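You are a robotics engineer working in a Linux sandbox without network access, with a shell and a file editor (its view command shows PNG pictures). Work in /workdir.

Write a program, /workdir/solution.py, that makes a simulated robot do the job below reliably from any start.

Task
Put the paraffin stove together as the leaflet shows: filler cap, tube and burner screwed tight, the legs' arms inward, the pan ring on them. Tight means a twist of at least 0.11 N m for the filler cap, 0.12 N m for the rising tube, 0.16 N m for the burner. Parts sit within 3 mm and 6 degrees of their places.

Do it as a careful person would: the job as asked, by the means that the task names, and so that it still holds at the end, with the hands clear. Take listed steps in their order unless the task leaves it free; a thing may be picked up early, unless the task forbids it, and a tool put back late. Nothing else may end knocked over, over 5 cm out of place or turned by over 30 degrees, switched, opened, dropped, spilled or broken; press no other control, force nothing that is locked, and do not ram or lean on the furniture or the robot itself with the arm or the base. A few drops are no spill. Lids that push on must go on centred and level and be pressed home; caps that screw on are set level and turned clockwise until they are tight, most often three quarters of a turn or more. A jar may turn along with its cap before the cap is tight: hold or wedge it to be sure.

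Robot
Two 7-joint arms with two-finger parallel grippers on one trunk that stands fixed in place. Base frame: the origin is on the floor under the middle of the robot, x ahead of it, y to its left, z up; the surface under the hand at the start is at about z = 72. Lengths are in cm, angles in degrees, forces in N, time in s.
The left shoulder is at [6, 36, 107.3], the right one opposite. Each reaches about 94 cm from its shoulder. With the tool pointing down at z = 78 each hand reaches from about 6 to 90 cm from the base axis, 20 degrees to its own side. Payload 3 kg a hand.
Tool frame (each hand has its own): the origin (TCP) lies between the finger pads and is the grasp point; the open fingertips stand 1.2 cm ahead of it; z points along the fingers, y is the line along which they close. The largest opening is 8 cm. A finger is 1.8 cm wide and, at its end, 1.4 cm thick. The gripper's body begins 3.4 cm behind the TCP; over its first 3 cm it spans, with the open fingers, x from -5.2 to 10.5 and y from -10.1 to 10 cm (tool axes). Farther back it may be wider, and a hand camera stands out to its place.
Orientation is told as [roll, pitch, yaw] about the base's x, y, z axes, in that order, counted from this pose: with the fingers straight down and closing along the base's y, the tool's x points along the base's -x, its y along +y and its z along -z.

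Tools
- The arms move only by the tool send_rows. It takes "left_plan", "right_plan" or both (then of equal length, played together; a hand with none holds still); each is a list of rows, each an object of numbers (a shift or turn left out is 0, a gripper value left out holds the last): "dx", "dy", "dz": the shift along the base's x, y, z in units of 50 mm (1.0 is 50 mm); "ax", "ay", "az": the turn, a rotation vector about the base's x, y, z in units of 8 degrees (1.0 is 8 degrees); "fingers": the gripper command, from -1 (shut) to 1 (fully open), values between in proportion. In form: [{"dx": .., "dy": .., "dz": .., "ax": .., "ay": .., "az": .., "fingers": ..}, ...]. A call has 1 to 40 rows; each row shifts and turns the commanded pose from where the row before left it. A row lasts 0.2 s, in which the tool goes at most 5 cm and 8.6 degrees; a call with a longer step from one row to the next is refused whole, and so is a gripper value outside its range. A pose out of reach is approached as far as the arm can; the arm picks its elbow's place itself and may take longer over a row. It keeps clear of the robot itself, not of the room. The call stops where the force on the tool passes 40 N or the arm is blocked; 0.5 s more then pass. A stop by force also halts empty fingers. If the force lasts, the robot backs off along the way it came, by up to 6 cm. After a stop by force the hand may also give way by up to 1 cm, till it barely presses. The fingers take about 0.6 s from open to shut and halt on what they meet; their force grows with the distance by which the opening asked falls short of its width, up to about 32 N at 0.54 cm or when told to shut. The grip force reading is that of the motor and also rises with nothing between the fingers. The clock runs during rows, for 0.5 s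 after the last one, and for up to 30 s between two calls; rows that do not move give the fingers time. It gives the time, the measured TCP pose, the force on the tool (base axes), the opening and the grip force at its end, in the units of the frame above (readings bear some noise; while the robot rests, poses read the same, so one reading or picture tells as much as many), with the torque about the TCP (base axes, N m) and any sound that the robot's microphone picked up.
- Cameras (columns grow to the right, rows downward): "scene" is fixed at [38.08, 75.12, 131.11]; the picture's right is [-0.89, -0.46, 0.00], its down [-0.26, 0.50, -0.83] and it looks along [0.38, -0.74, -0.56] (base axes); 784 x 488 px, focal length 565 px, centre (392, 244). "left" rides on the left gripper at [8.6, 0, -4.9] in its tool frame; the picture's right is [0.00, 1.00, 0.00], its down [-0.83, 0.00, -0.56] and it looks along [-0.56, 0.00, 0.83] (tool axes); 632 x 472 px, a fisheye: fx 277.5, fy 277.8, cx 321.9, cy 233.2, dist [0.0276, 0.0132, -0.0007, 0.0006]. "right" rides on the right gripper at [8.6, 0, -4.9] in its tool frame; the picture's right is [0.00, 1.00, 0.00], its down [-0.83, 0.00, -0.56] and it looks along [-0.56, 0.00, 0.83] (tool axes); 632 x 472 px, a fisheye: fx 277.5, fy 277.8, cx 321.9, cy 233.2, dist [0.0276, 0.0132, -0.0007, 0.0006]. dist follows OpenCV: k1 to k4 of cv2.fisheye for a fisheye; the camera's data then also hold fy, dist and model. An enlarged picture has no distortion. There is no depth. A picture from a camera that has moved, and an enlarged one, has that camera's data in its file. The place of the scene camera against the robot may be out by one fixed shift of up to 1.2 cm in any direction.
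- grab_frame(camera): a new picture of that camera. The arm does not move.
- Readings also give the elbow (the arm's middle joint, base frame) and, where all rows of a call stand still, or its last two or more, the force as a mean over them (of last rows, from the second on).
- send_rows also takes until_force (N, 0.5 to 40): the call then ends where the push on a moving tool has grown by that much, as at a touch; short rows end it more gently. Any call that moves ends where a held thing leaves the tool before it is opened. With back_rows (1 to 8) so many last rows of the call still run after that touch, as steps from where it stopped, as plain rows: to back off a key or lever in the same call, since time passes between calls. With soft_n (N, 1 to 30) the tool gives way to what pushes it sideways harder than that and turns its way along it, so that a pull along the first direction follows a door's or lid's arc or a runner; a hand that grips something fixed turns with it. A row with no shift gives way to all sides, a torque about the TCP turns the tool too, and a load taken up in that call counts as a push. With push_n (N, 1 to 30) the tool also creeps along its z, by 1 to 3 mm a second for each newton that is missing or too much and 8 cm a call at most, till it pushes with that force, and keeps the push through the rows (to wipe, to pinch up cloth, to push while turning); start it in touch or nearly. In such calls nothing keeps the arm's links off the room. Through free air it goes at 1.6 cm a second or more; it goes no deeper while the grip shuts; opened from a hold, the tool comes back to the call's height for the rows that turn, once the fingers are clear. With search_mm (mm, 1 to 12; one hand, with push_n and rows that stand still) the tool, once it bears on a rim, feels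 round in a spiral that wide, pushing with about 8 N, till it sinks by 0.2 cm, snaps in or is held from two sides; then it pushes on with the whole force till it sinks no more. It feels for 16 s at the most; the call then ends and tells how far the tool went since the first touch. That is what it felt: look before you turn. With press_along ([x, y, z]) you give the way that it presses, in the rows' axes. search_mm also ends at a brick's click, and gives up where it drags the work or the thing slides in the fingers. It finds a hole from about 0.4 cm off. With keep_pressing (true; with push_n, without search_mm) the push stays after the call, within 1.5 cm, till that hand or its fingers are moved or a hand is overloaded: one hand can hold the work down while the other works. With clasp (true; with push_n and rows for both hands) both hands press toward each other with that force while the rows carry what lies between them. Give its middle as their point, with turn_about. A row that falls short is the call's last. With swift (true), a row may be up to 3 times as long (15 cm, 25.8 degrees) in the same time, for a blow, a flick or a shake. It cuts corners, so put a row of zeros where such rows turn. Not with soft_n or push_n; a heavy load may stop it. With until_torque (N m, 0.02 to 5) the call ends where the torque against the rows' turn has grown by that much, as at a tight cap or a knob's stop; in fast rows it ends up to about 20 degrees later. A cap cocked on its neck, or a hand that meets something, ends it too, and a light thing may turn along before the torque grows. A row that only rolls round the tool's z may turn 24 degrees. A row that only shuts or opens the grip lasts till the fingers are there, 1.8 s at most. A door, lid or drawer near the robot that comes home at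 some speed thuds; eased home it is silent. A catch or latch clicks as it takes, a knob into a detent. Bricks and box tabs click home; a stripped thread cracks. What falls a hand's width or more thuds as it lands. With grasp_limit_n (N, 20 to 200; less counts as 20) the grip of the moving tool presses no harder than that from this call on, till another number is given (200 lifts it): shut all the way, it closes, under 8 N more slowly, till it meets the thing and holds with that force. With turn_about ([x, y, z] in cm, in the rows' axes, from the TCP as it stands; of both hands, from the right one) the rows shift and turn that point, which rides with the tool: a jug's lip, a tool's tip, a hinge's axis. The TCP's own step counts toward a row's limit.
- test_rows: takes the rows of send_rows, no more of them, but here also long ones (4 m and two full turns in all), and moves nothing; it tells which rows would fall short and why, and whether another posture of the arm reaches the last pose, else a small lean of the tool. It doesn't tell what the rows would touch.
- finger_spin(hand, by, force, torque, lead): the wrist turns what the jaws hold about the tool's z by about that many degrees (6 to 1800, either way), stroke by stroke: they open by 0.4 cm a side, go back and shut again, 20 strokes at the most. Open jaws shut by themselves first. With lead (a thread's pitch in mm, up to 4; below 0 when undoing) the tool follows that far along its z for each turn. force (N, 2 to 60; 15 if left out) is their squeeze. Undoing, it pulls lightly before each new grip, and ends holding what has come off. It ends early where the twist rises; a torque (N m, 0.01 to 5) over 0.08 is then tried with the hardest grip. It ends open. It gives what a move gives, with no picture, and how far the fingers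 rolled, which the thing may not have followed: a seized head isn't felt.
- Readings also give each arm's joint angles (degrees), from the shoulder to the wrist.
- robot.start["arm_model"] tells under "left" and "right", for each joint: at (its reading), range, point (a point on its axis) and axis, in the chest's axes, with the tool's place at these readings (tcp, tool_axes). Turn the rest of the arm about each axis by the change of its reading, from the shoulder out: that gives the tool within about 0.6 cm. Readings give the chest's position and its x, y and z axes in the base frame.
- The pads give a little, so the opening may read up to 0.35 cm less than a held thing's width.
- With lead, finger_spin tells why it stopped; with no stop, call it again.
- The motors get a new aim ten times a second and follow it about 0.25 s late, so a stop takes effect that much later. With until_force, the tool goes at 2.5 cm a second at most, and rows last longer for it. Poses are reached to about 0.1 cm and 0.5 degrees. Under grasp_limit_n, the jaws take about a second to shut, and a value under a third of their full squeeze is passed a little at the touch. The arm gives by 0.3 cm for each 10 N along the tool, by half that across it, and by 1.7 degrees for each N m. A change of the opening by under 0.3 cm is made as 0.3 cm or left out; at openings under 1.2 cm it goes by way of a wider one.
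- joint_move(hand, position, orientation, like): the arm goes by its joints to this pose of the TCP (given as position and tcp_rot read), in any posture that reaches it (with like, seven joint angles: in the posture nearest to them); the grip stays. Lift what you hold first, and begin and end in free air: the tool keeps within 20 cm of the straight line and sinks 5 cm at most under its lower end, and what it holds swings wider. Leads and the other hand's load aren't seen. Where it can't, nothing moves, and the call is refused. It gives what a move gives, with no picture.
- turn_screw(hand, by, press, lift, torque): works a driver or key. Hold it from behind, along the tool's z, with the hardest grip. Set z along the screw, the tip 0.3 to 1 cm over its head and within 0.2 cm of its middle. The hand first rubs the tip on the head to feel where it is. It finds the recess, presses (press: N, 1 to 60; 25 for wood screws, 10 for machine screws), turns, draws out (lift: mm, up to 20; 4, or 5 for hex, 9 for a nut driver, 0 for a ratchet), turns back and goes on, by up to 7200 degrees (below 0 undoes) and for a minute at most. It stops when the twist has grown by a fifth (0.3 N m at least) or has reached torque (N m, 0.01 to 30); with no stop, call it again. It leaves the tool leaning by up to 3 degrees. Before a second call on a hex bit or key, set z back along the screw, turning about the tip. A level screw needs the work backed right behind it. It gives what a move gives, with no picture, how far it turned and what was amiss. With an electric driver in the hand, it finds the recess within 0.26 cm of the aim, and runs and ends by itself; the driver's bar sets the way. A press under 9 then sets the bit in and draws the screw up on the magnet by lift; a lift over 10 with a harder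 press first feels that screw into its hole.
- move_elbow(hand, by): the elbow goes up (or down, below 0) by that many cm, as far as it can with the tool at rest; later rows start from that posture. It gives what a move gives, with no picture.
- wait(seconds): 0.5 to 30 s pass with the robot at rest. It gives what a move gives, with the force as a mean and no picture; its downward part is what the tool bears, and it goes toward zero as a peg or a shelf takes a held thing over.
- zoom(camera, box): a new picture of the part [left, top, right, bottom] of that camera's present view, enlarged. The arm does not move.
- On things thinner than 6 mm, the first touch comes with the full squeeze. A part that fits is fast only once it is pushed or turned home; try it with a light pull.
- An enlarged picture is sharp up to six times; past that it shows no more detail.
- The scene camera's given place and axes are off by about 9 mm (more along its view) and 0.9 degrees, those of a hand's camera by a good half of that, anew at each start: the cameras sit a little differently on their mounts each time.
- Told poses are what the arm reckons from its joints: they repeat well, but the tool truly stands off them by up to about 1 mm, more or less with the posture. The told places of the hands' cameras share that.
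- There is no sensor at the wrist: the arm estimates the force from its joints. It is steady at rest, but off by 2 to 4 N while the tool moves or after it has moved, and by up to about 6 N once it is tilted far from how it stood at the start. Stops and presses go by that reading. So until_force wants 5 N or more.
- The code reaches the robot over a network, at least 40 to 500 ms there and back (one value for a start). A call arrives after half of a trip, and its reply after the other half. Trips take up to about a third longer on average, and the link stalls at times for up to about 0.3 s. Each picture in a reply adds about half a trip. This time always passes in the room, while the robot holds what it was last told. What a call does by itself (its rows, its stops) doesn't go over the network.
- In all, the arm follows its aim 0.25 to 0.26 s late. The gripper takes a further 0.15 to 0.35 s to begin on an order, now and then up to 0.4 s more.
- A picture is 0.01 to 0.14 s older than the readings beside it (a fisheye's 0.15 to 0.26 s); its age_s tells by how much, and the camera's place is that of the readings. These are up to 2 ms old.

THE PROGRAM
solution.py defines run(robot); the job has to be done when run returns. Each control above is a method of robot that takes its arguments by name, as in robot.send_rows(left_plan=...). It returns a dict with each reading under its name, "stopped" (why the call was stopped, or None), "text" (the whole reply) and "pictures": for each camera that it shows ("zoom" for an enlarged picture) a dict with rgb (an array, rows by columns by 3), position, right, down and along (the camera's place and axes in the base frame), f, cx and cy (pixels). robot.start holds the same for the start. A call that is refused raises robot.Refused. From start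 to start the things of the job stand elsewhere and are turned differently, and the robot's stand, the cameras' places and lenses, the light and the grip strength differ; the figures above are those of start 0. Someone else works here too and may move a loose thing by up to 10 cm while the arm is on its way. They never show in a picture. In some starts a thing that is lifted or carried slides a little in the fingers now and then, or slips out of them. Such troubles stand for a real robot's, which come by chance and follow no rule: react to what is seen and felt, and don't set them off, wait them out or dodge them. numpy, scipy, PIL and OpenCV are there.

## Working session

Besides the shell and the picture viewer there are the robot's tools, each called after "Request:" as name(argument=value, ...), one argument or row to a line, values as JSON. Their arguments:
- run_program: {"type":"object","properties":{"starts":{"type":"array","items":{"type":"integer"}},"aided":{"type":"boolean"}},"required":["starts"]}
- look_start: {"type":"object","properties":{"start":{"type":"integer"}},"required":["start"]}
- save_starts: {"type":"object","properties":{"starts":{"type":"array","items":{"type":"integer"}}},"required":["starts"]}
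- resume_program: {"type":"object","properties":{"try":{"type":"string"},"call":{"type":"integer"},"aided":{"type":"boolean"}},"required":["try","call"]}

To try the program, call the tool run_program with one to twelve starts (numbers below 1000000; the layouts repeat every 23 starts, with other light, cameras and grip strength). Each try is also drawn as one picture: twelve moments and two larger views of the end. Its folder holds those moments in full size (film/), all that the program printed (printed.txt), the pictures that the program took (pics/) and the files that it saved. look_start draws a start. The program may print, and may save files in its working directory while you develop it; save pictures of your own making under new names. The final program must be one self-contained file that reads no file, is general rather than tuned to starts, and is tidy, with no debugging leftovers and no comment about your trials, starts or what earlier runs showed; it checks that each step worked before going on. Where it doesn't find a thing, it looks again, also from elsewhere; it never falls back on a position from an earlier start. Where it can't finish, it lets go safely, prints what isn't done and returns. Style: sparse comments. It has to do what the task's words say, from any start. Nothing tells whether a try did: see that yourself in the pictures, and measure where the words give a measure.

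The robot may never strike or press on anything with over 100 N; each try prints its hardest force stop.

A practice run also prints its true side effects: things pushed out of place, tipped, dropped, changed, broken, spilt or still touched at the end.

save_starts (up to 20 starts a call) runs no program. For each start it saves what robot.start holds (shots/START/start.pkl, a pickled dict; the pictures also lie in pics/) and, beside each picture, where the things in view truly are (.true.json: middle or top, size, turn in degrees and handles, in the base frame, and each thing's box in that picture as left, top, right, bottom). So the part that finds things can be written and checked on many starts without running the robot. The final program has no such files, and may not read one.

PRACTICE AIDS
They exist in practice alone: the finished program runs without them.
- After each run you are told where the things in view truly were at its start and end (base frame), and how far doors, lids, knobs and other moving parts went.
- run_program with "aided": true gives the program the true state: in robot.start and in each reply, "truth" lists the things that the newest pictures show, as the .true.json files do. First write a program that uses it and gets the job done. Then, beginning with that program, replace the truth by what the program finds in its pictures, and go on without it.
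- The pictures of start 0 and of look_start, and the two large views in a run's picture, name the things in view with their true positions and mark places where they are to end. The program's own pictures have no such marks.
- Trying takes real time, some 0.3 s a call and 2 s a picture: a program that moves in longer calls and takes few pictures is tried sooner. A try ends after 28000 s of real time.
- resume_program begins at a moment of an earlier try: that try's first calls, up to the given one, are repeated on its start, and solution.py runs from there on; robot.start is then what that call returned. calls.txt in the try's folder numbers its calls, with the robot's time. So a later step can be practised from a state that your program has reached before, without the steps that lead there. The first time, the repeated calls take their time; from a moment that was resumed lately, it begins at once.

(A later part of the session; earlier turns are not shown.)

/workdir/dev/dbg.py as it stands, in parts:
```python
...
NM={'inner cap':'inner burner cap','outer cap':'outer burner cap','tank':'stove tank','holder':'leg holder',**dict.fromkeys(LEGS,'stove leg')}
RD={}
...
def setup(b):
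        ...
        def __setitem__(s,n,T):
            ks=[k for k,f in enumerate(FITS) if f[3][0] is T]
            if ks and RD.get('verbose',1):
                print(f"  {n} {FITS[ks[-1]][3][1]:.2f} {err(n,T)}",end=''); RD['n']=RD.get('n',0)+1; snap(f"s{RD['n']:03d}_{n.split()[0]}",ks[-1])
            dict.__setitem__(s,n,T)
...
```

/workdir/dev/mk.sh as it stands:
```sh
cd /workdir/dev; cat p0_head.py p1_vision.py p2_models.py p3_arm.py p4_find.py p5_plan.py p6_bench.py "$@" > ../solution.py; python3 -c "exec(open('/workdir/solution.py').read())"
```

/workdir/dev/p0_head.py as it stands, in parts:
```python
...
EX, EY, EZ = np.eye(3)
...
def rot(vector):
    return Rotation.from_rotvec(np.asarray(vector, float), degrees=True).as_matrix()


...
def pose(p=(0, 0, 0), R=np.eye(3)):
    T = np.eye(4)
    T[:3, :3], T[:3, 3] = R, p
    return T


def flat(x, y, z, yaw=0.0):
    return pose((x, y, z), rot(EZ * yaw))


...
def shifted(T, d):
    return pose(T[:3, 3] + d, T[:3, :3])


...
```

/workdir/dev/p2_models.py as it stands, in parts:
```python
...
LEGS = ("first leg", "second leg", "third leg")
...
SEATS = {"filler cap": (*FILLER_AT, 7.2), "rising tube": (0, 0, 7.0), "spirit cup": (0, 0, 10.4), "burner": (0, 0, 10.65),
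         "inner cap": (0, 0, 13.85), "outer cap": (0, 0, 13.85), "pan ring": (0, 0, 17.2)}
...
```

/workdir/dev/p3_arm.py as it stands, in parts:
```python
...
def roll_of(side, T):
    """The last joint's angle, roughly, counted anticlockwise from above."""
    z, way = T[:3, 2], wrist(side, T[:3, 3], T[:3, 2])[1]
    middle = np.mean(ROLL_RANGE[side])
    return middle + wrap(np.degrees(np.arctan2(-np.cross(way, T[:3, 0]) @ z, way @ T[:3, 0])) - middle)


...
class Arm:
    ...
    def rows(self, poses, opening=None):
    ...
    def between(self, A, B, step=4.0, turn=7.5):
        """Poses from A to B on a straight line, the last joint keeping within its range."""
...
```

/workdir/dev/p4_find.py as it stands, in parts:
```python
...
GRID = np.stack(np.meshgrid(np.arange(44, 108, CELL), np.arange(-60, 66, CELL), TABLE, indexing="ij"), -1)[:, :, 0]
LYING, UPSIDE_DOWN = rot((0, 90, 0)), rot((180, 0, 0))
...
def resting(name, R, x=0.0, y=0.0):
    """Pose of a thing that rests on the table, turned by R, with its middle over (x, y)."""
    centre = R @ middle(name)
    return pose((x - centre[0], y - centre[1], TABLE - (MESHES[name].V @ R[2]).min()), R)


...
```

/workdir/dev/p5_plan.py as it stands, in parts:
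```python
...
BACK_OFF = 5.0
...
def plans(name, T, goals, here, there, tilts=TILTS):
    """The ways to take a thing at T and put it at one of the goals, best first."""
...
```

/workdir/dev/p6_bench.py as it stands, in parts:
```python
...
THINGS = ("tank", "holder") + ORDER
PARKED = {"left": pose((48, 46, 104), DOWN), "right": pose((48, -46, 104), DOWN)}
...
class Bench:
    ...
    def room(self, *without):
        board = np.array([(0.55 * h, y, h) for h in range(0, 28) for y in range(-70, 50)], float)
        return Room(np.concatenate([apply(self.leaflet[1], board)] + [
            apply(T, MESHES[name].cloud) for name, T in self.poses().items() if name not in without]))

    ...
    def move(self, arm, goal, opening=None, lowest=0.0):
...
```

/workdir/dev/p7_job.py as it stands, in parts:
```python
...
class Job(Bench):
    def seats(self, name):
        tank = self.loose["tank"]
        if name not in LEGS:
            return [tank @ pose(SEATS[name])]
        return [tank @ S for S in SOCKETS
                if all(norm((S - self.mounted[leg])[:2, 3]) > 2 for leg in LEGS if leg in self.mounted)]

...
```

```bash
cd /workdir/dev && cat p6_bench.py
```

```text
# ---------------------------------------------------------------- what is known of the table

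THINGS = ("tank", "holder") + ORDER
PARKED = {"left": pose((48, 46, 104), DOWN), "right": pose((48, -46, 104), DOWN)}
OUTLOOKS = [[(76, 33, 74, 0), (76, 3, 74, -12), (76, -28, 74, 0)],
            [(72, 44, 70, 20), (72, 18, 66, -25), (72, -12, 66, 25), (72, -38, 70, -20)],
            [(80, 26, 62, 25), (66, 26, 84, 0), (66, 0, 84, -20), (80, -4, 62, 30), (66, -24, 84, 0)]]


class Trouble(Exception):
    """A step didn't go as planned; it may be tried again."""


class Bench:
    def __init__(self, robot):
        readings = dict(robot.start)
        self.arms = {side: Arm(robot, side, readings) for side in SHOULDERS}
        self.loose, self.mounted = {}, {}
        self.bare = np.zeros(GRID.shape[:2], bool)
        self.leaflet = 0.0, flat(92, 0, TABLE)
        self.held = None
        self.rounds = 0

    def poses(self):
        known = dict(self.loose)
        if "tank" in known:
            known.update({name: known["tank"] @ T for name, T in self.mounted.items()})
        return known

    def missing(self):
        return [name for name in THINGS if name not in self.loose and name not in self.mounted
                and not (self.held and self.held.name == name)]

    def room(self, *without):
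        board = np.array([(0.55 * h, y, h) for h in range(0, 28) for y in range(-70, 50)], float)
        return Room(np.concatenate([apply(self.leaflet[1], board)] + [
            apply(T, MESHES[name].cloud) for name, T in self.poses().items() if name not in without]))

    def blockers(self, arm, name):
        faces = [arm.blockers()] + [MESHES[other].faces_at(T) for other, T in self.poses().items() if other != name]
        if self.held and self.held.name != name:
            faces.append(MESHES[self.held.name].faces_at(self.held.T))
        return faces

    def margin(self):
        """For each cell of the grid, how far it lies inside the usable part of the table."""
        labels, _ = ndimage.label(ndimage.binary_opening(self.bare, iterations=3))
        top = np.argwhere(labels == np.bincount(labels[labels > 0]).argmax())
        inside = cv2.fillConvexPoly(np.zeros(labels.shape, np.uint8), cv2.convexHull(np.int32(top[:, ::-1])), 1) > 0
        inside &= (apply(inv(self.leaflet[1]), GRID)[..., 0] < 0) & (GRID[..., 1] > -50)
        return ndimage.distance_transform_edt(inside) * CELL

    # moving about

    def way(self, arm, goal, opening, lowest=0.0):
        """Two corners that take the hand up, across and down to the goal, as low as is safe."""
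        room, boxes, start = self.room(), hand_boxes(opening), arm.aim
        base = max(start[2, 3], goal[2, 3], lowest)
        for level in base + np.arange(0, 25, 1.5):
            A, B = (shifted(T, EZ * (level - T[2, 3])) for T in (start, goal))
            if all(self.passes(room, arm, T, boxes) for T in arm.between(A, B, 1.5, 10)):
                return A, B
        raise Trouble("there is no clear way")

    def passes(self, room, arm, T, boxes):
        if min(gaps.min() for gaps in room.gaps(arm.side, T, boxes)) < 0.9:
            return False
        if not self.held:
            return True
        load = apply(T @ self.held.H, MESHES[self.held.name].cloud[::3])
        return load[:, 2].min() > TABLE + 0.9 and room.tree.query(load, distance_upper_bound=1.0)[0].min() > 0.9

    def travel(self, arm, goal, opening=None, lowest=0.0):
        for other in self.arms.values():
            if other is not arm and norm(other.aim[:3, 3] - PARKED[other.side][:3, 3]) > 2:
                self.move(other, PARKED[other.side], 8, TABLE + 24)
        self.move(arm, goal, opening, lowest)

    def move(self, arm, goal, opening=None, lowest=0.0):
        A, B = self.way(arm, goal, max(arm.opening, opening or 0), lowest)
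        stopped = arm.go(A, step=2.5) if norm(A - arm.aim) > 0.1 else None
        stopped = stopped or arm.go(B, shifted(goal, EZ * min(3, B[2, 3] - goal[2, 3])), opening=opening, step=3)
        stopped = stopped or (arm.go(goal, step=1.5) if B[2, 3] > goal[2, 3] + 0.01 else None)
        off = inv(goal) @ arm.T
        if stopped or norm(off[:3, 3]) > 0.8 or norm(rotvec(off)) > 3:
            raise Trouble(stopped or f"the {arm.side} hand fell short")

    # looking

    def inspect(self, arm, name, T, spread=(0.4, 0.4, 0.06, 0, 0, 3), search=0.6):
        """Looks closely at a thing near the pose T; returns its pose and how well that matches."""
        view = arm.look(apply(T, middle(name)), extent(name) + 0.4 + search)
        return fit(MESHES[name], T, [view], spread, self.blockers(arm, name), search)

    def survey(self):
        """Looks over the table, each time from other places, till every thing is found."""
        for _ in range(2 * len(OUTLOOKS)):
            for x, y, elevation, azimuth in OUTLOOKS[self.rounds % len(OUTLOOKS)]:
                if self.rounds and not self.missing():
                    break
                self.scan(self.arms["left" if y > -2 else "right"], (x, y), elevation, azimuth, self.rounds > 0)
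            self.rounds += 1
            if not self.missing():
                return
        raise Trouble("not found: " + ", ".join(self.missing()))

    def scan(self, arm, place, elevation=74, azimuth=0, fallen=False):
        """Checks the known things in a wide picture and looks for the others. Tells whether anything has changed."""
        point = np.array([*place, TABLE])
        outlooks = (view_pose(point, 42, lower, azimuth) for lower in range(elevation, 20, -3))
        self.travel(arm, next(T for T in outlooks if wrist(arm.side, T[:3, 3], T[:3, 2])[0] < 69), 8, TABLE + 24)
        seen, before = Overview(arm.look(point, 26), arm.blockers()), dict(self.loose)
        for name, T in self.poses().items():
            seen.cover(name, T)
        for name, T in before.items():
            if name in self.loose and not self.in_holder(name) and seen.share_seen(name, T) > 0.7:
                rating, _, there = seen.refit(name, T)
                if rating < 0.22 or norm(apply(there, middle(name)) - apply(T, middle(name))) > 0.45:
                    self.forget(name)
        for name in set(seen.known) - set(self.poses()):
            del seen.known[name]
        for group in (["tank"], ["holder"], ["pan ring"], SMALL, LEGS):
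            self.identify(arm, seen, [name for name in group if name in self.missing()], fallen)
            if "holder" in group and "holder" in self.loose:
                self.check_slots(arm, seen)
        self.bare |= seen.bare_table()
        if self.leaflet[0] < 0.6:
            self.leaflet = max(self.leaflet, seen.leaflet_foot(), key=first)
        return any(self.loose.get(name) is not before.get(name) for name in THINGS)

    def forget(self, name):
        for leg in LEGS:
            if name == "holder" and self.in_holder(leg):
                del self.loose[leg]
        self.loose.pop(name, None)

    def in_holder(self, name):
        return name in LEGS and name in self.loose and self.loose[name][2, 2] > 0.95 and any(
            norm(apply(self.loose["holder"], S[:3, 3]) - self.loose[name][:3, 3]) < 1 for S in SLOTS if "holder" in self.loose)

    def identify(self, arm, seen, names, fallen):
        names = names[:1] if names and names[0] in LEGS else names
        guesses = sorted((g for name in names for g in seen.guesses(name, fallen) if g[0] > 0.25), key=first, reverse=True)
        while guesses:
            centre = apply(guesses[0][2], middle(guesses[0][1]))
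            close = [norm((apply(T, middle(name)) - centre)[:2]) < 2.5 for _, name, T in guesses]
            rivals = list(itertools.compress(guesses, close))[:6]
            if names == ["tank"]:
                rivals = [(0, "tank", rivals[0][2] @ flat(0, 0, 0, turn)) for turn in (0, 120, 240)]
            view, rated = arm.look(centre, max(extent(name) for _, name, _ in rivals) + 1.2), []
            for _, name, T in rivals:
                tilt = 0 if abs(T[2, 2]) > 0.9 else 3
                T, score = fit(MESHES[name], T, [view], (0.3, 0.3, 0.02 + tilt / 50, tilt, tilt, 8), seen.blockers(name), 0.4)
                rated.append((score * (1 + seen.contrast(name, T)), score, name, T))
            _, score, name, T = max(rated, key=first)
            if score > SURE.get(name, 0.6):
                self.loose[name] = T
                seen.cover(name, T)
            guesses = [g for g, c in zip(guesses, close) if not c and g[1] not in self.loose]

    def free_slots(self):
        slots = [self.loose["holder"] @ S for S in SLOTS]
        return [S for S in slots if all(norm(S[:3, 3] - self.loose[leg][:3, 3]) > 1.5 for leg in LEGS if leg in self.loose)]

    def check_slots(self, arm, seen):
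        for S in self.free_slots():
            names = [name for name in LEGS if name in self.missing()]
            if not names or not seen.view.inside(seen.view.project(apply(S, (0, 0, 16))), 30):
                continue
            name, spread = names[0], (0.08, 0.08, 0.02, 1.5, 1.5, 2)
            view = arm.look(apply(S, middle(name)), 8.5)
            tries = [fit(MESHES[name], S @ flat(0, 0, 0, turn) @ pose(R=rot((lean, 0, 0))), [view], spread, seen.blockers(name))
                     for turn in (0, 180) for lean in (-2, 0, 2)]
            T, score = max(tries, key=lambda t: t[1])
            if score > SURE.get(name, 0.6):
                self.loose[name] = T
                seen.cover(name, T)


SURE = {"tank": 0.55, "holder": 0.5, "pan ring": 0.5}


def extent(name):
    return min(norm(MESHES[name].V - middle(name), axis=1).max(), 8.5)
```

```bash
cd /workdir/dev && cat p7_job.py dbg.py e8.py
```

```text
# ---------------------------------------------------------------- the job

ENTRY = {"filler cap": 0.9, "rising tube": 1.0, "spirit cup": 1.3, "burner": 1.05, "inner cap": 0.8, "outer cap": 1.3,
         "pan ring": 0.8, **dict.fromkeys(LEGS, 3.0)}
RECEIVER = {"spirit cup": "rising tube", "burner": "rising tube", "inner cap": "burner", "outer cap": "burner"}
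PITCH = {"filler cap": 0.15, "rising tube": 0.125, "burner": 0.125}
FOOTPRINT = [((0, 0, 0), 6.2)] + [(S[:3, 3], 1.0) for S in SOCKETS] + [(apply(flat(0, 0, 0, 30), (r, 0, 0)), 1.1) for r in (7, 8.6)]


class Held:
    """A thing in a hand; H is its pose in the tool's frame."""

    def __init__(self, arm, name, T):
        self.arm, self.name, self.H, self.width = arm, name, inv(arm.T) @ T, arm.opening

    @property
    def T(self):
        return self.arm.T @ self.H


def aligned(name, goal, T):
    """The goal, turned about its axis to match T where the thing is round."""
    return goal if name in LEGS or name == "tank" else goal @ flat(0, 0, 0, heading((inv(goal) @ T)[:3, 0] + rot((0, 0, -90)) @ (inv(goal) @ T)[:3, 1]))


class Job(Bench):
    def seats(self, name):
        tank = self.loose["tank"]
        if name not in LEGS:
            return [tank @ pose(SEATS[name])]
        return [tank @ S for S in SOCKETS
                if all(norm((S - self.mounted[leg])[:2, 3]) > 2 for leg in LEGS if leg in self.mounted)]

    def choose(self, name, goals, tilts=TILTS):
        room = self.room(name)
        for plan in plans(name, self.loose[name], goals, room, room, tilts)[:8]:
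            arm, pick, place = self.arms[plan.side], plan.start @ plan.grip, plan.goal @ plan.grip
            level = max(pick[2, 3], place[2, 3]) + (0 if name == "tank" else 5)
            if arm.can_reach(shifted(pick, -BACK_OFF * pick[:3, 2]), pick,
                             *(shifted(T, EZ * (level - T[2, 3])) for T in (pick, place)), place):
                return plan
        return None

    # taking and putting down

    def take(self, name, plan):
        """Grips the thing as planned; False if it turns out to have been moved."""
        arm, opening = self.arms[plan.side], min(plan.width + 1.6, 8)
        place = apply(plan.start, middle(name))[:2]
        if self.scan(arm, np.clip(place, (66, -40), (80, 44))) or self.missing():
            return False
        pick = plan.start @ plan.grip
        self.travel(arm, shifted(pick, -BACK_OFF * pick[:3, 2]), opening, TABLE + 22)
        T, score = self.locate(arm, name, plan.start, pick[:3, 3])
        if score < SURE.get(name, 0.6) or norm(apply(T, plan.grip[:3, 3]) - pick[:3, 3]) > 0.8:
            self.forget(name)
            return False
        self.loose[name] = T
        pick = T @ plan.grip
        stopped = arm.go(shifted(pick, -2.5 * pick[:3, 2]), step=1.5, until_force=12) or arm.go(pick, step=0.4, until_force=10)
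        if stopped:
            arm.go(shifted(arm.aim, -BACK_OFF * pick[:3, 2]), step=2)
            self.forget(name)
            raise Trouble(f"the fingers met something beside the {name}")
        arm.settle(pick)
        arm.grip(0, grasp_limit_n=200)
        if abs(arm.opening - plan.width + 0.1) > 0.3:
            self.release(arm)
            self.forget(name)
            raise Trouble(f"the fingers missed the {name}")
        self.held = Held(arm, name, T)
        self.held.H[1, 3] -= apply(self.held.H, plan.grip[:3, 3])[1]
        if name != "tank":
            del self.loose[name]
        return True

    def locate(self, arm, name, T, spot):
        if name in LEGS and T[2, 2] > 0.95:
            views = [arm.look(apply(T, (-1.2, 0, 14)), 3.5), arm.look(apply(T, (0, 0, 4)), 3)]
            return fit(MESHES[name], T, views, (0.1, 0.1, 0.06, 1.2, 1.2, 2), self.blockers(arm, name))
        if name == "tank":
            return fit(MESHES[name], T, [arm.look((spot + T[:3, 3]) / 2 + EZ, 7)], (0.3, 0.3, 0.06, 0, 0, 2), self.blockers(arm, name), 0.5)
        tilt = 0 if abs(T[2, 2]) > 0.999 else 3
        return self.inspect(arm, name, T, (0.4, 0.4, 0.06, tilt, tilt, 6 if PROFILES.get(name, [12])[0] == 12 or tilt else 0))

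    def release(self, arm):
        arm.grip(min(arm.opening + 0.9, 8))
        self.held = None
        arm.go(shifted(arm.aim, -BACK_OFF * arm.aim[:3, 2]), step=1.5)

    def check_hold(self):
        held = self.held
        if held.arm.opening < held.width - 0.25:
            self.held = None
            raise Trouble(f"the {held.name} slipped out of the fingers")

    def measure(self):
        """Sees how the held thing sits in the fingers."""
        self.check_hold()
        held, arm, name = self.held, self.held.arm, self.held.name
        T = held.T
        if name in LEGS:
            views = [arm.look(apply(T, (0, 0, 1.5)), 3), arm.look(apply(T, (-1.2, 0, 14.5)), 3.5)]
        else:
            views = [arm.look(apply(T, middle(name)), extent(name) + 0.6)]
        views = [View(view.picture, inv(arm.T) @ view.T) for view in views]
        blockers = [apply(inv(arm.T), faces) for faces in self.blockers(arm, name)]
        H, score = fit(MESHES[name], held.H, views, (0.15, 0.08, 0.12, 1, 2, 1), blockers, 0.25)
        if score < SURE.get(name, 0.6):
            raise Trouble(f"the {name} has shifted in the fingers")
        held.H = H

    def carry(self, goal, height):
        """Lifts the held thing and brings it to that height over the goal."""
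        held, arm = self.held, self.held.arm
        lift = (held.T[:3, 2] * 3.6 if held.name in LEGS and held.T[2, 2] > 0.95 else EZ * 1.5)
        stopped = arm.go(shifted(arm.aim, lift), step=0.7)
        self.check_hold()
        if stopped:
            raise Trouble(stopped)
        try:
            self.travel(arm, shifted(goal, EZ * height) @ inv(held.H))
        finally:
            self.check_hold()

    def lower(self, goal, force=6.0):
        """Lowers the held thing straight onto the goal; returns by how much it stays above it."""
        held, arm = self.held, self.held.arm
        for limit in (force, force + 3):
            above = held.T[2, 3] - goal[2, 3]
            stopped = arm.go(shifted(arm.aim, -EZ * (above + 0.15)), step=0.12, until_force=limit)
            self.check_hold()
            if not stopped or held.T[2, 3] - goal[2, 3] < 0.1:
                break
        return held.T[2, 3] - goal[2, 3]

    def set_down(self, name, goal):
        arm = self.held.arm
        self.carry(goal, 1.2)
        self.measure()
        goal = aligned(name, goal, self.held.T)
        arm.go(shifted(goal, EZ * 0.5) @ inv(self.held.H), step=0.5, turn=4)
        self.lower(goal)
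        T = pose((*self.held.T[:2, 3], goal[2, 3]), goal[:3, :3])
        self.release(arm)
        T, score = self.locate(arm, name, T, T[:3, 3])
        if score > SURE.get(name, 0.6):
            self.loose[name] = T

    def spots(self, name, shun=None):
        """Free places on the table for a thing, the handiest first."""
        P, radius = GRID[::4, ::4], extent(name)
        others = np.concatenate([apply(T, MESHES[other].cloud) for other, T in self.poses().items() if other != name]
                                + ([] if shun is None else [shun]))
        gap, tall = (cKDTree(cloud[:, :2]).query(P[..., :2])[0] if len(cloud) else 99
                     for cloud in (others, others[others[:, 2] > TABLE + 4.5]))
        here = (self.held.T if self.held else self.loose[name])[:3, 3]
        reach = np.minimum(*(strain(side, P) + strain(side, self.loose["tank"][:3, 3]) for side in SHOULDERS))
        cost = norm(P - here, axis=-1) / 10 + reach + np.maximum(5.5 + radius - gap, 0) + np.maximum(11.5 - tall, 0) / 4
        cost[(gap < radius + 2.5) | (self.margin()[::4, ::4] < radius + 4)] = np.inf
        for _ in range(6):
            best = np.unravel_index(cost.argmin(), cost.shape)
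            if cost[best] < np.inf:
                yield P[best][:2]
            cost[norm(P - P[best], axis=-1) < 5] = np.inf

    def shift(self, name, shun=None):
        """Puts a thing where, and how, it is easier to take. False if there is no way to."""
        if name in LEGS:
            distance = norm(self.loose[name][:2, 3]) - 2 if self.in_holder(name) else np.inf
            choices = [[S @ flat(0, 0, 0, turn) for turn in (0, 180)]
                       for S in sorted(self.free_slots(), key=lambda S: S[0, 3]) if norm(S[:2, 3]) < distance]
        else:
            spots = list(self.spots(name, shun))
            choices = [[resting(name, np.eye(3), *spot)] for spot in spots]
            if self.loose[name][2, 2] < -0.5:
                choices = [[resting(name, rot(EZ * turn) @ LYING, *spot) for turn in range(0, 360, 30)] for spot in spots]
        for goals in choices:
            plan = self.choose(name, goals)
            if plan:
                if self.take(name, plan):
                    self.insert(name, plan.goal, "holder") if name in LEGS else self.set_down(name, plan.goal)
                return True
        return False

    # the tank's place

    def work_places(self):
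        """Poses for the tank with their costs and the small things in the way, the best first."""
        tank, todo = self.loose["tank"], [name for name in ORDER if name not in self.mounted]
        x, y, turn = (a.ravel() for a in np.meshgrid(np.arange(58, 84.0), np.arange(-16, 34.0), (0, -20, 20, -45, 45)))
        moves = np.vstack([np.zeros(3), np.column_stack([x - tank[0, 3], y - tank[1, 3], turn])])

        def at(point, share=1.0):
            a = np.radians(heading(tank[:3, 0]) + share * moves[:, 2])
            offset = np.column_stack([np.cos(a), np.sin(a)]) * point[0] + np.column_stack([-np.sin(a), np.cos(a)]) * point[1]
            return tank[:2, 3] + share * moves[:, :2] + offset

        cost = norm(moves[:, :2], axis=1) / 15 + abs(moves[:, 2]) / 90 + moves.any(1)
        nearest_leg = min((self.loose[leg][:3, 3] for leg in LEGS if leg in self.loose), key=norm, default=None)
        sockets = iter(inv(tank) @ S for S in self.seats(LEGS[0]))
        tall = [apply(self.loose[leg], MESHES[leg].cloud) for leg in LEGS if leg in self.loose]
        tall = cKDTree(np.concatenate(tall + [np.zeros((1, 3))])[:, :2])
        for name in todo:
            seat = at(next(sockets)[:3, 3] if name in LEGS else SEATS[name])
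            source = nearest_leg if name in LEGS else self.loose[name][:3, 3]
            if name in SCREWED:
                cost += np.minimum(*(np.where(strain(side, seat) < 4.5, strain(side, seat) ** 2 / 12, 50)
                                     + strain(side, source) ** 2 / 100 for side in SHOULDERS))
                cost += 50 * (tall.query(seat)[0] < SPIN_RADIUS)
            else:
                cost += np.minimum(*(strain(side, seat) ** 2 / 70 + strain(side, source) ** 2 / 50 for side in SHOULDERS))
        cost += 50 * (self.margin()[cells(at((0, 0)))] < 9.5) * moves.any(1)
        blocked = {}
        for name, T in self.loose.items():
            if name != "tank":
                cloud = apply(T, MESHES[name].cloud)
                tree = cKDTree(cloud[cloud[:, 2] < TABLE + 9][::2, :2])
                gaps = [np.min([tree.query(at(c, share), distance_upper_bound=10)[0] - r for c, r in FOOTPRINT], 0)
                        for share in np.linspace(0, 1, 9)]
                blocked[name] = moves.any(1) & ((np.min(gaps, 0) < min(0.7, gaps[0][0] - 0.1)) | (gaps[-1] < 1.5))
                cost += blocked[name] * (50 if name in LEGS or name == "holder" else 0.4 if T[2, 2] < 0.5 else 1.6)
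        for _ in range(10):
            k = cost.argmin()
            if cost[k] < 50:
                yield nudged(tank, np.r_[moves[k, :2], 0, 0, 0, moves[k, 2]]), [name for name in blocked if blocked[name][k]]
            cost[norm((moves - moves[k]) * (1, 1, 0.1), axis=1) < 2.5] = np.inf

    def place_tank(self):
        """Takes one step toward having the tank where the hands can work on it; True once it stands there."""
        tank = self.loose["tank"]
        for goal, in_the_way in self.work_places():
            if norm(goal - tank) < 0.01:
                return True
            slide = [nudged(tank, share * np.r_[goal[:3, 3] - tank[:3, 3], rotvec(goal[:3, :3] @ tank[:3, :3].T)])
                     for share in np.linspace(0, 1, 7)]
            room = self.room("tank", *in_the_way)
            for plan in plans("tank", tank, [goal], room, room, TILTS[:9])[:6]:
                arm, boxes = self.arms[plan.side], hand_boxes(plan.width + 0.6)
                if all(room.cost(plan.side, T @ plan.grip, boxes) < np.inf for T in slide) and arm.can_reach(*(T @ plan.grip for T in slide[::3])):
                    if in_the_way:
                        if self.shift(in_the_way[0], np.concatenate([apply(T, MESHES["tank"].cloud[::5]) for T in slide])):
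                            return False
                        break
                    if not self.take("tank", plan):
                        return False
                    arm.go(shifted(goal, EZ * 0.05) @ inv(self.held.H), step=0.8, turn=3, until_force=18)
                    self.loose["tank"] = pose((*self.held.T[:2, 3], TABLE), rot(EZ * heading(self.held.T[:3, 0])))
                    self.release(arm)
                    self.scan(arm, goal[:2, 3])
                    return "tank" in self.loose and norm((self.loose["tank"] - goal)[:3, 3]) < 1
        raise Trouble("there is no place to work on the tank")

    # putting together

    def sight(self, arm, name, goal, base):
        """Looks at what is to take the held thing; returns the goal as it is seen now."""
        part = RECEIVER.get(name, base)
        T = self.poses()[part]
        if part == base:
            view = arm.look(goal[:3, 3] + EZ * (2 if name in LEGS else -1), 4 if name in LEGS else 9 if name == "pan ring" else 5.5)
            found, score = fit(MESHES[part], T, [view], (0.3, 0.3, 0.06, 0, 0, 0.7), self.blockers(arm, part), 0.4)
        else:
            found, score = self.inspect(arm, part, T, (0.3, 0.3, 0.06, 0, 0, 0), 0.4)
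        if score < 0.5:
            raise Trouble(f"the {part} isn't where it was")
        change = found @ inv(T)
        self.loose[base] = change @ self.loose[base]
        return change @ goal

    def insert(self, name, goal, base="tank"):
        arm, entry = self.held.arm, ENTRY[name]
        self.carry(goal, entry + 1.5)
        self.measure()
        goal = aligned(name, self.sight(arm, name, goal, base), self.held.T)
        above = shifted(goal, EZ * (entry + 0.4)) @ inv(self.held.H)
        arm.go(shifted(above, EZ * 0.5), above, step=0.4, turn=3)
        arm.settle(above)
        gap = self.lower(goal)
        if gap > (entry - 0.2 if name in SCREWED else 0.2):
            raise Trouble(f"the {name} didn't go home")
        T = self.held.T
        self.release(arm)
        if base == "tank":
            self.mounted[name] = inv(self.loose["tank"]) @ T
        else:
            self.loose[name] = goal
        if name in SCREWED:
            self.screw(arm, name)

    def step(self):
        """Does the next thing that the assembly needs."""
        if self.missing():
            return self.survey()
        name = next(name for name in ORDER if name not in self.mounted)
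        if name in LEGS:
            name = min((leg for leg in LEGS if leg in self.loose), key=lambda leg: self.loose[leg][0, 3])
        if not self.tank_ready:
            self.tank_ready = self.place_tank()
            return
        plan = self.choose(name, self.seats(name))
        if plan:
            if self.take(name, plan):
                self.insert(name, plan.goal)
        elif not self.shift(name):
            self.tank_ready = False
            raise Trouble(f"there is no way to take the {name}")


import pickle
from PIL import Image
np.set_printoptions(precision=3,suppress=True,linewidth=170)
def save(name,view,arm=None,items=(),blockers=()):
    d=dict(view.picture); d['T']=view.T
    if arm is not None: d['tool']=arm.T; d['opening']=arm.opening
    d['items']=[(n,T) for n,T in items]
    pickle.dump(d,open(name+'.pkl','wb'))
    im=view.rgb.copy()
    for n,T in items:
        p=Probe(MESHES[n],T,view,3,blockers)
        if len(p.P):
            st,pl=p.peaks(); q=(st*np.exp(-.5*(pl/1.5)**2)).max(1)
            for uv,s in zip(p.uv,q): cv2.circle(im,tuple(np.rint(uv*16).astype(int)),14,(0,255,0) if s>.4 else (255,0,0),-1,cv2.LINE_AA,4)
    Image.fromarray(im).save(name+'.png')
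def show(a,tag=''):
    L=a.readings; h=a.side
    print(tag,'t',L['time_s'],'p',L[h+'_position'],'rot',L[h+'_tcp_rot'],'F',L[h+'_force'],'T',L[h+'_ft_torque'],'open',L[h+'_opening'],'gf',L[h+'_grasp_force'],'q7',L[h+'_joint angles'][6])
def extra(reply):
    return [l for l in reply['text'].split('\n') if not l.startswith(('left_','right_','chest','time_s'))]
def truth(readings,name): return [t for t in readings['truth'] if t['name']==name]
def tank_truth(t):
    T=flat(t['centre'][0],t['centre'][1],72,t['yaw']); return T@pose((-.64,-.85,0))
def view_pose(P,dist,elev,az):
    R=rot(EZ*az)@rot(EY*-(90-elev-34.2))@DOWN
    d=rot(EZ*az)@np.array([np.cos(np.radians(elev)),0,-np.sin(np.radians(elev))])
    return pose(np.array(P)-dist*d-R@np.array([8.6,0,-4.9]),R)
def down(p,yaw=0): return pose(p,rot(EZ*yaw)@DOWN)
import time
NM={'inner cap':'inner burner cap','outer cap':'outer burner cap','tank':'stove tank','holder':'leg holder',**dict.fromkeys(LEGS,'stove leg')}
RD={}
def true_of(name,T):
    off={'tank':(.64,.85,4),**dict.fromkeys(LEGS,(-1.45,0,8))}.get(name,middle(name))
    p=apply(T,off); c=[t for t in RD['r'].get('truth',[]) if t['name']==NM.get(name,name)]
    if not c: return None
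    t=min(c,key=lambda t:norm(t['centre']-p)); return t,p-t['centre']
def err(name,T):
    r=true_of(name,T)
    if r is None: return ''
    t,e=r; s='e(%.0f,%.0f,%.0f)'%tuple(e*10)
    if name in LEGS or name=='tank': s+='y%.0f'%wrap(heading(T[:3,0])-t['yaw'])
    return s
def report(b):
    print('; '.join(f"{n.split()[0]} {err(n,T)}" for n,T in b.poses().items()))
_fit=fit; FITS=[]
def fit(mesh,T,views,spread,blockers=(),search=0.0):
    r=_fit(mesh,T,views,spread,blockers,search); FITS.append((mesh,views,blockers,r)); del FITS[:-40]; return r
def snap(tag,k=-1):
    mesh,views,bl,(T,s)=FITS[k]; n=[n for n,m in MESHES.items() if m is mesh][0]
    for i,v in enumerate(views): save(f"{tag}{'_%d'%i if i else ''}",v,None,[(n,T)],bl)
def setup(b):
    RD['r']=b.arms['left'].readings
    class D(dict):
        def __setitem__(s,n,T):
            ks=[k for k,f in enumerate(FITS) if f[3][0] is T]
            if ks and RD.get('verbose',1):
                print(f"  {n} {FITS[ks[-1]][3][1]:.2f} {err(n,T)}",end=''); RD['n']=RD.get('n',0)+1; snap(f"s{RD['n']:03d}_{n.split()[0]}",ks[-1])
            dict.__setitem__(s,n,T)
    b.loose=D(b.loose)
def trace(b):
    def hook(n,after):
        f=getattr(b,n)
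        def g(*a,**k):
            r=f(*a,**k); after(r,*a,**k); return r
        setattr(b,n,g)
    def num(): RD['n']=RD.get('n',0)+1; return f"s{RD['n']:03d}"
    def took(r,name,p):
        a=b.arms[p.side]; print(f"\n[{RD['r']['time_s']:.0f}s] take {name} {p.side} c{p.cost:.1f} tilt {angle((p.start@p.grip)[:3,2],-EZ):.0f}/{angle((p.goal@p.grip)[:3,2],-EZ):.0f} to {p.goal[0,3]:.0f},{p.goal[1,3]:.0f} {r} w{a.opening}",end='')
    hook('take',took)
    H0={}
    def measured(r):
        h=b.held; print(f"  held {FITS[-1][3][1]:.2f} {err(h.name,h.T)} H{np.round(h.H[:3,3],2)}",end='')
        mesh,views,bl,(T,s)=FITS[-1]; snap(num()+'_held')
    hook('measure',measured)
    hook('lower',lambda r,*a,**k: print(f"  gap {r:.2f} F{b.held.arm.reading('force')} off{np.round((b.held.T-a[0])[:2,3],2)}",end=''))
    hook('sight',lambda r,*a: (print(f"  sight {FITS[-1][3][1]:.2f}",end=''),snap(num()+'_sight')))
def rel(name):
    t={t['name']:t for t in RD['r']['truth']}; a,b=t['stove tank'],t[NM.get(name,name)]
    return f"tank {a['centre'][:2]} {a['yaw']} foot {b['foot_top_z'][0]} tilt {b['tilt']} rel {wrap(b['yaw']-a['yaw'])}"
def screw(self,arm,name):
    print('\n',name,'released',rel(name))
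    seat=self.seats(name)[0]; T=self.poses()[name]; h={'filler cap':1.45,'rising tube':2.2,'burner':3.0}[name]
    top=with_roll(arm.side,np.r_[seat[:2,3],T[2,3]+h],-EZ,60)
    self.travel(arm,shifted(top,EZ*4),BITES[name][1]+1.2)
    seat=self.sight(arm,name,seat,'tank'); T=self.poses()[name]
    T,q=max((self.inspect(arm,name,T@flat(0,0,0,a),(.1,.1,.15,3,3,8),.3) for a in (0,)),key=lambda t:t[1]); snap('on_'+name.split()[0])
    print('  seen',q,(inv(seat)@T)[:3,3],angle(T[:3,2],EZ))
    top=with_roll(arm.side,np.r_[seat[:2,3],T[2,3]+h],-EZ,60); top=nudged(top,np.r_[0,0,0,0,0,wrap(heading(T[:3,0])-heading(top[:3,0]),30)])
    arm.go(shifted(top,EZ*2),top,step=.5); arm.settle(top)
    for i in range(8):
        r=arm.call('finger_spin',hand=arm.side,by=360,force=15,torque=0.05,lead=PITCH[name]*10); arm.aim=arm.T
        print('  spin',rel(name),'tcp',arm.T[2,3],'roll %.0f'%roll_of(arm.side,arm.T),[x[:40] for x in extra(r)],arm.opening)
        back=30*round((60-roll_of(arm.side,arm.T))/30); arm.go(*[nudged(arm.aim,np.r_[0,0,0,0,0,back*k/4]) for k in (1,2,3,4)])
        if r['stopped']: break
    arm.grip(0,grasp_limit_n=200)
    T0=self.loose['tank']
    def press(n,a):
        arm.follow([arm.aim]*2+[nudged(arm.aim,np.r_[0,0,0,0,0,-a/5*k]) for k in range(1,6)],push_n=n,keep_pressing=True); arm.aim=arm.T
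        print('  press',n,rel(name),arm.T[2,3],arm.reading('force')[2],arm.reading('ft_torque')[2],arm.opening)
    for i in range(10):
        press(15,15)
        t=[t for t in RD['r']['truth'] if t['name']=='stove tank'][0]
        if abs(wrap(t['yaw']-heading(T0[:3,0])))>8: break
    if name=='burner':
        for n in (3,3,15,15,28,28): press(n,8)
    z=arm.reading('ft_torque')[2]; arm.grip(arm.opening+.9); print('  twist',z-arm.reading('ft_torque')[2])
    arm.go(shifted(arm.aim,EZ*5))
    self.loose['tank']=tank_truth([t for t in RD['r']['truth'] if t['name']=='stove tank'][0]); self.mounted[name]=pose(SEATS[name])
Job.screw=screw
def run(robot):
    b=Job(robot); setup(b); b.tank_ready=False; trace(b)
    for a in b.arms.values(): a.calibrate()
    b.survey()
    for i in range(30):
        if len(b.mounted)==len(ORDER): break
        try: b.step()
        except Trouble as t: print('\nTROUBLE',t); snap('trouble'); break
    print(); report(b)
```

```bash
cd /workdir && ls runs | tail -20 && cat runs/012*/printed.txt | cut -c1-400 | tail -30 && cat dev/mock.py dev/t5.py dev/lay.py && ls shots | head -30
```

```text
002_start0
003_start0
004_start0
005_start0
006_start7
007_start7
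008_start7
009_start0
009_start1
009_start10
009_start11
009_start2
009_start4
009_start5
009_start9
010_start4
010_start5
010_start9
011_start7
012_start7
  tank 0.81 e(0,1,-0)y-0  outer cap 0.96 e(-0,0,-0)  burner 0.90 e(1,1,-0)  inner cap 0.94 e(1,0,0)  filler cap 0.91 e(0,0,0)  spirit cup 0.70 e(-0,0,-0)  rising tube 0.90 e(1,0,-1)  holder 0.81 e(1,0,-0)  first leg 0.86 e(0,0,-0)y-0  second leg 0.91 e(1,0,-0)y-0  third leg 0.96 e(1,1,-0)y-0  pan ring 0.89 e(1,1,-0)  tank 0.72 e(-1,0,0)y0
[66s] take tank left c0.5 tilt 0/0 to 63,6 True w1.09
[88s] take filler cap left c0.9 tilt 15/15 to 61,2 False w3.74  filler cap 0.95 e(1,1,0)  rising tube 0.93 e(1,1,-0)  filler cap 0.89 e(0,-0,-0)
[116s] take filler cap left c1.0 tilt 0/0 to 61,2 True w2.06  held 0.93 e(-0,-1,0) H[-0.03 -0.02  1.39]  sight 0.76  gap 0.45 F[-0.1 -0.2  2.8] off[0.02 0.02]
 filler cap released tank [64.0, 6.5] -27.0 foot 79.7 tilt 0 rel 164.0
  sight 0.83  seen 0.8305376630975628 [-0.01  -0.016  0.468] 0.047482300166605096
  spin tank [64.1, 6.5] -28.0 foot 79.5 tilt 0 rel 166.0 tcp 80.91 roll -115 ['fingers rolled: 360.0', 'strokes: 7'] 3.42
  spin tank [64.0, 6.5] -28.0 foot 79.4 tilt 0 rel -66.0 tcp 80.85 roll -107 ['fingers rolled: 232.0', 'strokes: 5', 'stopped: the twist at the wrist rose to '] 3.42
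  press 15 tank [64.1, 6.5] -27.0 foot 79.4 tilt 0 rel -81.0 80.8 13.7 0.24 2.1
  press 15 tank [64.1, 6.5] -27.0 foot 79.4 tilt 0 rel -96.0 80.78 13.1 0.11 2.08
  press 15 tank [64.1, 6.5] -27.0 foot 79.4 tilt 0 rel -110.0 80.76 15.8 0.2 2.08
  press 15 tank [64.1, 6.5] -27.0 foot 79.4 tilt 0 rel -125.0 80.75 15.8 0.11 2.08
  press 15 tank [64.1, 6.5] -27.0 foot 79.4 tilt 0 rel -139.0 80.74 13.8 -0.04 2.08
  press 15 tank [64.1, 6.5] -27.0 foot 79.4 tilt 0 rel -154.0 80.73 15.2 0.12 2.08
  press 15 tank [64.1, 6.5] -27.0 foot 79.4 tilt 0 rel -168.0 80.72 16.2 0.01 2.08
  press 15 tank [64.1, 6.5] -27.0 foot 79.4 tilt 0 rel 177.0 80.7 14.6 0.07 2.08
  press 15 tank [64.1, 6.5] -27.0 foot 79.4 tilt 0 rel 162.0 80.69 12.7 0.15 2.08
  press 15 tank [64.1, 6.5] -27.0 foot 79.3 tilt 0 rel 148.0 80.68 15.5 0.08 2.08
  twist 0.07

TROUBLE there is no way to take the rising tube

tank e(0,0,0)y0; outer e(-0,0,-0); burner e(1,1,-0); inner e(1,0,0); spirit e(-0,0,-0); holder e(1,0,-0); first e(0,0,-0)y-0; second e(1,0,-0)y-0; third e(1,1,-0)y-0; pan e(1,1,-0); rising e(1,1,-0); filler e(-0,0,-2)
import json,glob,time,sys
for f in 'p0_head p1_vision p2_models p3_arm p4_find p5_plan p6_bench p7_job'.split(): exec(open(f'/workdir/dev/{f}.py').read())
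np.set_printoptions(precision=2,suppress=True,linewidth=170)
NM={'inner burner cap':'inner cap','outer burner cap':'outer cap','stove tank':'tank','leg holder':'holder'}
class A:
    def __init__(s,side): s.side=side
    def can_reach(s,*a): return True
def mock(s):
    th={}
    for f in glob.glob(f'/workdir/shots/{s}/pics/*.true.json'):
        for t in json.load(open(f))['things']: th[(t['name'],tuple(t['centre']))]=t
    j=Job.__new__(Job); j.loose={}; j.mounted={}; j.held=None; j.arms={k:A(k) for k in SHOULDERS}; legs=iter(LEGS)
    for t in th.values():
        n=NM.get(t['name'],t['name']); T=flat(*t['centre'][:2],72,t['yaw'])
        if n=='stove leg': n=next(legs); T=T@pose((1.45,0,.8))
        if n=='tank': T=T@pose((-.64,-.85,0))
        if n=='rising tube': T=resting(n,rot(EZ*t['yaw'])@LYING,*t['centre'][:2])
        if n in THINGS: j.loose[n]=T
    if 'holder' not in j.loose: j.loose['holder']=flat(72.4,-18.6,72,-98)
    x0=min(T[0,3] for T in j.loose.values()); x0=min(x0-3.5,58)
    j.bare=(GRID[...,0]>x0)&(GRID[...,1]<52); j.leaflet=(1,flat(x0+40,5,72)); j.tank_ready=False
    return j
exec(open('mock.py').read())
for s in range(12):
    j=mock(s); t0=time.time(); g,way=next(j.work_places()); t1=time.time()
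    print(s,j.loose['tank'][:2,3],'->',g[:2,3],round(wrap(heading(g[:3,0])-heading(j.loose['tank'][:3,0]))),way,f'{t1-t0:.1f}s',end=' ')
    j.loose['tank']=g
    for n in way: del j.loose[n]
    for n in ORDER:
        if n not in j.loose and n not in LEGS: j.mounted[n]=pose(SEATS[n]); continue
        if n in LEGS: n=min((l for l in LEGS if l in j.loose),key=lambda l:j.loose[l][0,3]) 
        t0=time.time(); p=j.choose(n,j.seats(n))
        print(n[:3]+(f":{p.side[0]}{angle((p.start@p.grip)[:3,2],-EZ):.0f}/{p.cost:.0f}" if p else ':NONE'),end=' ')
        j.mounted[n]=inv(g)@(p.goal if p else j.seats(n)[0]); del j.loose[n]
    print(f'{time.time()-t0:.1f}s')
import json,pickle,numpy as np,glob
for s in range(12):
    th={}
    for f in glob.glob(f'shots/{s}/pics/*.true.json'):
        for t in json.load(open(f))['things']:
            th[(t['name'],tuple(t['centre']))]=t
    d=pickle.load(open(f'shots/{s}/start.pkl','rb'))
    print(s,'L',d['left_position'],'R',d['right_position'],'cam',np.round(d['pictures']['scene']['position']))
    print('   ','; '.join(f"{k[0].replace('stove ','').replace(' burner cap','')} {t['centre'][0]:.0f},{t['centre'][1]:.0f}"+(f" y{t['yaw']:.0f}" if k[0] in('stove tank','rising tube','leg holder') else '') for k,t in sorted(th.items())))
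0
1
10
11
2
3
4
5
6
7
8
9
```

View /workdir/start0/pics/000_scene.png

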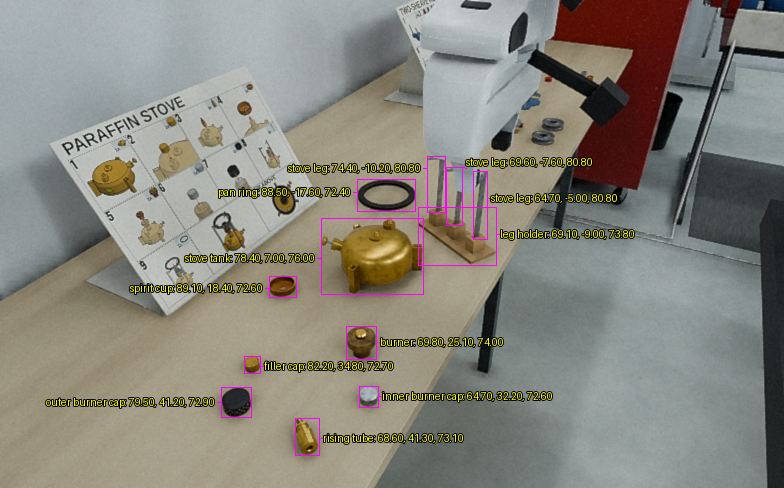

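```bash
cd /workdir/dev && cat > e9.py <<'EOF'
def from_truth(b):
    legs=iter(LEGS); IN={v:k for k,v in NM.items()}
    for t in RD['r']['truth']:
        n=IN.get(t['name'],t['name']); T=flat(*t['centre'][:2],72,t['yaw'])
        if t['name']=='stove leg': n=next(legs); T=T@pose((1.45,0,.8))
        if n=='tank': T=T@pose((-.64,-.85,0))
        if n=='rising tube': T=resting(n,rot(EZ*t['yaw'])@LYING,*t['centre'][:2])
        if n in THINGS: dict.__setitem__(b.loose,n,T)
    x0=min(T[0,3] for T in b.loose.values()); x0=min(x0-3.5,58)
    b.bare=(GRID[...,0]>x0)&(GRID[...,1]<52); b.leaflet=(1,flat(x0+40,5,72))
def run(robot):
    b=Job(robot); setup(b); from_truth(b)
    m=robot.start['arm_model']['left']
    print({k:(v if k!='joints' else [(j['at'],j['range']) for j in v]) for k,v in m.items()} if isinstance(m,dict) else m)
    b.loose['tank']=flat(63,6,72,-28); del b.loose['filler cap']; b.mounted['filler cap']=pose(SEATS['filler cap'])
    name='rising tube'; room=b.room(name); print(b.loose[name][:3,2],b.loose[name][:3,3])
    for side in b.arms: b.move(b.arms[side],PARKED[side],8,96)
    for plan in plans(name,b.loose[name],b.seats(name),room,room)[:8]:
        arm, pick, place = b.arms[plan.side], plan.start @ plan.grip, plan.goal @ plan.grip
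        level = max(pick[2, 3], place[2, 3]) + 5
        print(plan.side,'%.1f'%plan.cost,'pick z',pick[:3,2],'roll %.0f'%roll_of(plan.side,pick),'place z',place[:3,2],'roll %.0f'%roll_of(plan.side,place))
        poses=[arm.aim]; ks=[]
        for T in (shifted(pick, -BACK_OFF * pick[:3, 2]), pick,*(shifted(T, EZ * (level - T[2, 3])) for T in (pick, place)), place):
            poses+=arm.between(poses[-1],T,25,60); ks.append(len(poses)-1)
        print('   ',ks,robot.test_rows(**{f"{arm.side}_plan": arm.rows(poses[1:41])})["text"][:420])
EOF
sh mk.sh p7_job.py dbg.py e9.py
```

```text
(no output)
```

Request:
run_program(
  starts=[7],
  aided=true,
)

```text
start 7: the program ran to its end; ended at 9 s after 8 calls; force stops 0; side effects: none; picture: runs/013_start7/film.png
truly, at the start (base frame, cm): stove tank middle [72.4, 8.8, 76.0], turned -27.0 degrees; stove leg middle [71.4, -7.9, 80.8], turned -78.0 degrees; stove leg middle [76.8, -6.7, 80.8], turned -78.0 degrees; stove leg middle [82.2, -5.6, 80.8], turned -78.0 degrees; pan ring middle [72.1, -25.9, 72.4], turned 118.0 degrees; spirit cup middle [69.2, 30.6, 72.6], turned 67.0 degrees; inner burner cap middle [58.9, 22.1, 72.6], turned 179.0 degrees; outer burner cap middle [81.1, 43.7, 72.9], turned -12.0 degrees; filler cap middle [72.4, 40.5, 72.7], turned 168.0 degrees; rising tube middle [76.5, 27.4, 73.1], turned 82.0 degrees; burner middle [63.3, 39.7, 74.0], turned -34.0 degrees; leg holder middle [77.3, -8.1, 73.8], turned -78.0 degrees
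truly, at the end (base frame, cm): stove tank middle [72.4, 8.8, 76.0], turned -27.0 degrees; stove leg middle [71.4, -7.9, 80.8], turned -78.0 degrees; stove leg middle [76.8, -6.7, 80.8], turned -78.0 degrees; stove leg middle [82.2, -5.6, 80.8], turned -78.0 degrees; pan ring middle [72.1, -25.9, 72.4], turned 118.0 degrees; spirit cup middle [69.2, 30.6, 72.6], turned 67.0 degrees; inner burner cap middle [58.9, 22.1, 72.6], turned 179.0 degrees; outer burner cap middle [81.1, 43.7, 72.9], turned -12.0 degrees; filler cap middle [72.4, 40.5, 72.7], turned 168.0 degrees; rising tube middle [76.5, 27.4, 73.1], turned 82.0 degrees; burner middle [63.3, 39.7, 74.0], turned -34.0 degrees; sheave middle [61.5, -56.5, 72.8], turned -90.0 degrees; sheave middle [61.5, -66.5, 72.8], turned -90.0 degrees; middle plate middle [72.0, -59.3, 73.6], turned -90.0 degrees
{'at': [-6.56, -7.43, 2.71, 125.27, 0.41, 62.14, -4.09], 'range': [[-164.0, 164.0], [-99.0, 99.0], [-164.0, 164.0], [6.0, 174.0], [-164.0, 164.0], [-33.0, 179.0], [-209.0, 119.0]], 'point': [[6.0, 36.0, 0.0], [6.0, 36.0, 0.0], [1.94, 35.53, 31.33], [10.1, 36.08, 32.4], [47.82, 38.69, 21.76], [47.82, 38.69, 21.76], [56.6, 39.31, 11.06]], 'axis': [[0.0, 0.0, -1.0], [-0.1142, 0.9935, 0.0], [0.1285, 0.0148, -0.9916], [-0.0674, 0.9977, 0.0061], [-0.882, -0.0625, 0.4671], [-0.0708, 0.9975, -0.0002], [-0.0002, 0.0002, 1.0]], 'slides': [False, False, False, False, False, False, False], 'tcp': [56.6, 39.31, 1.06], 'tool_axes': [[-1.0, 0.0006, -0.0002], [0.0006, 1.0, -0.0002], [0.0002, -0.0002, -1.0]]}
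[0.139 0.99  0.   ] [76.173 25.073 73.063]
left 5.0 pick z [-0.093 -0.663 -0.743] roll 72 place z [ 0.394 -0.63  -0.669] roll -62
    [2, 3, 4, 7, 8] every row is in reach
left 5.0 pick z [-0.093 -0.663 -0.743] roll 72 place z [ 0.656 -0.349 -0.669] roll -1
    [2, 3, 4, 7, 8] every row is in reach
```

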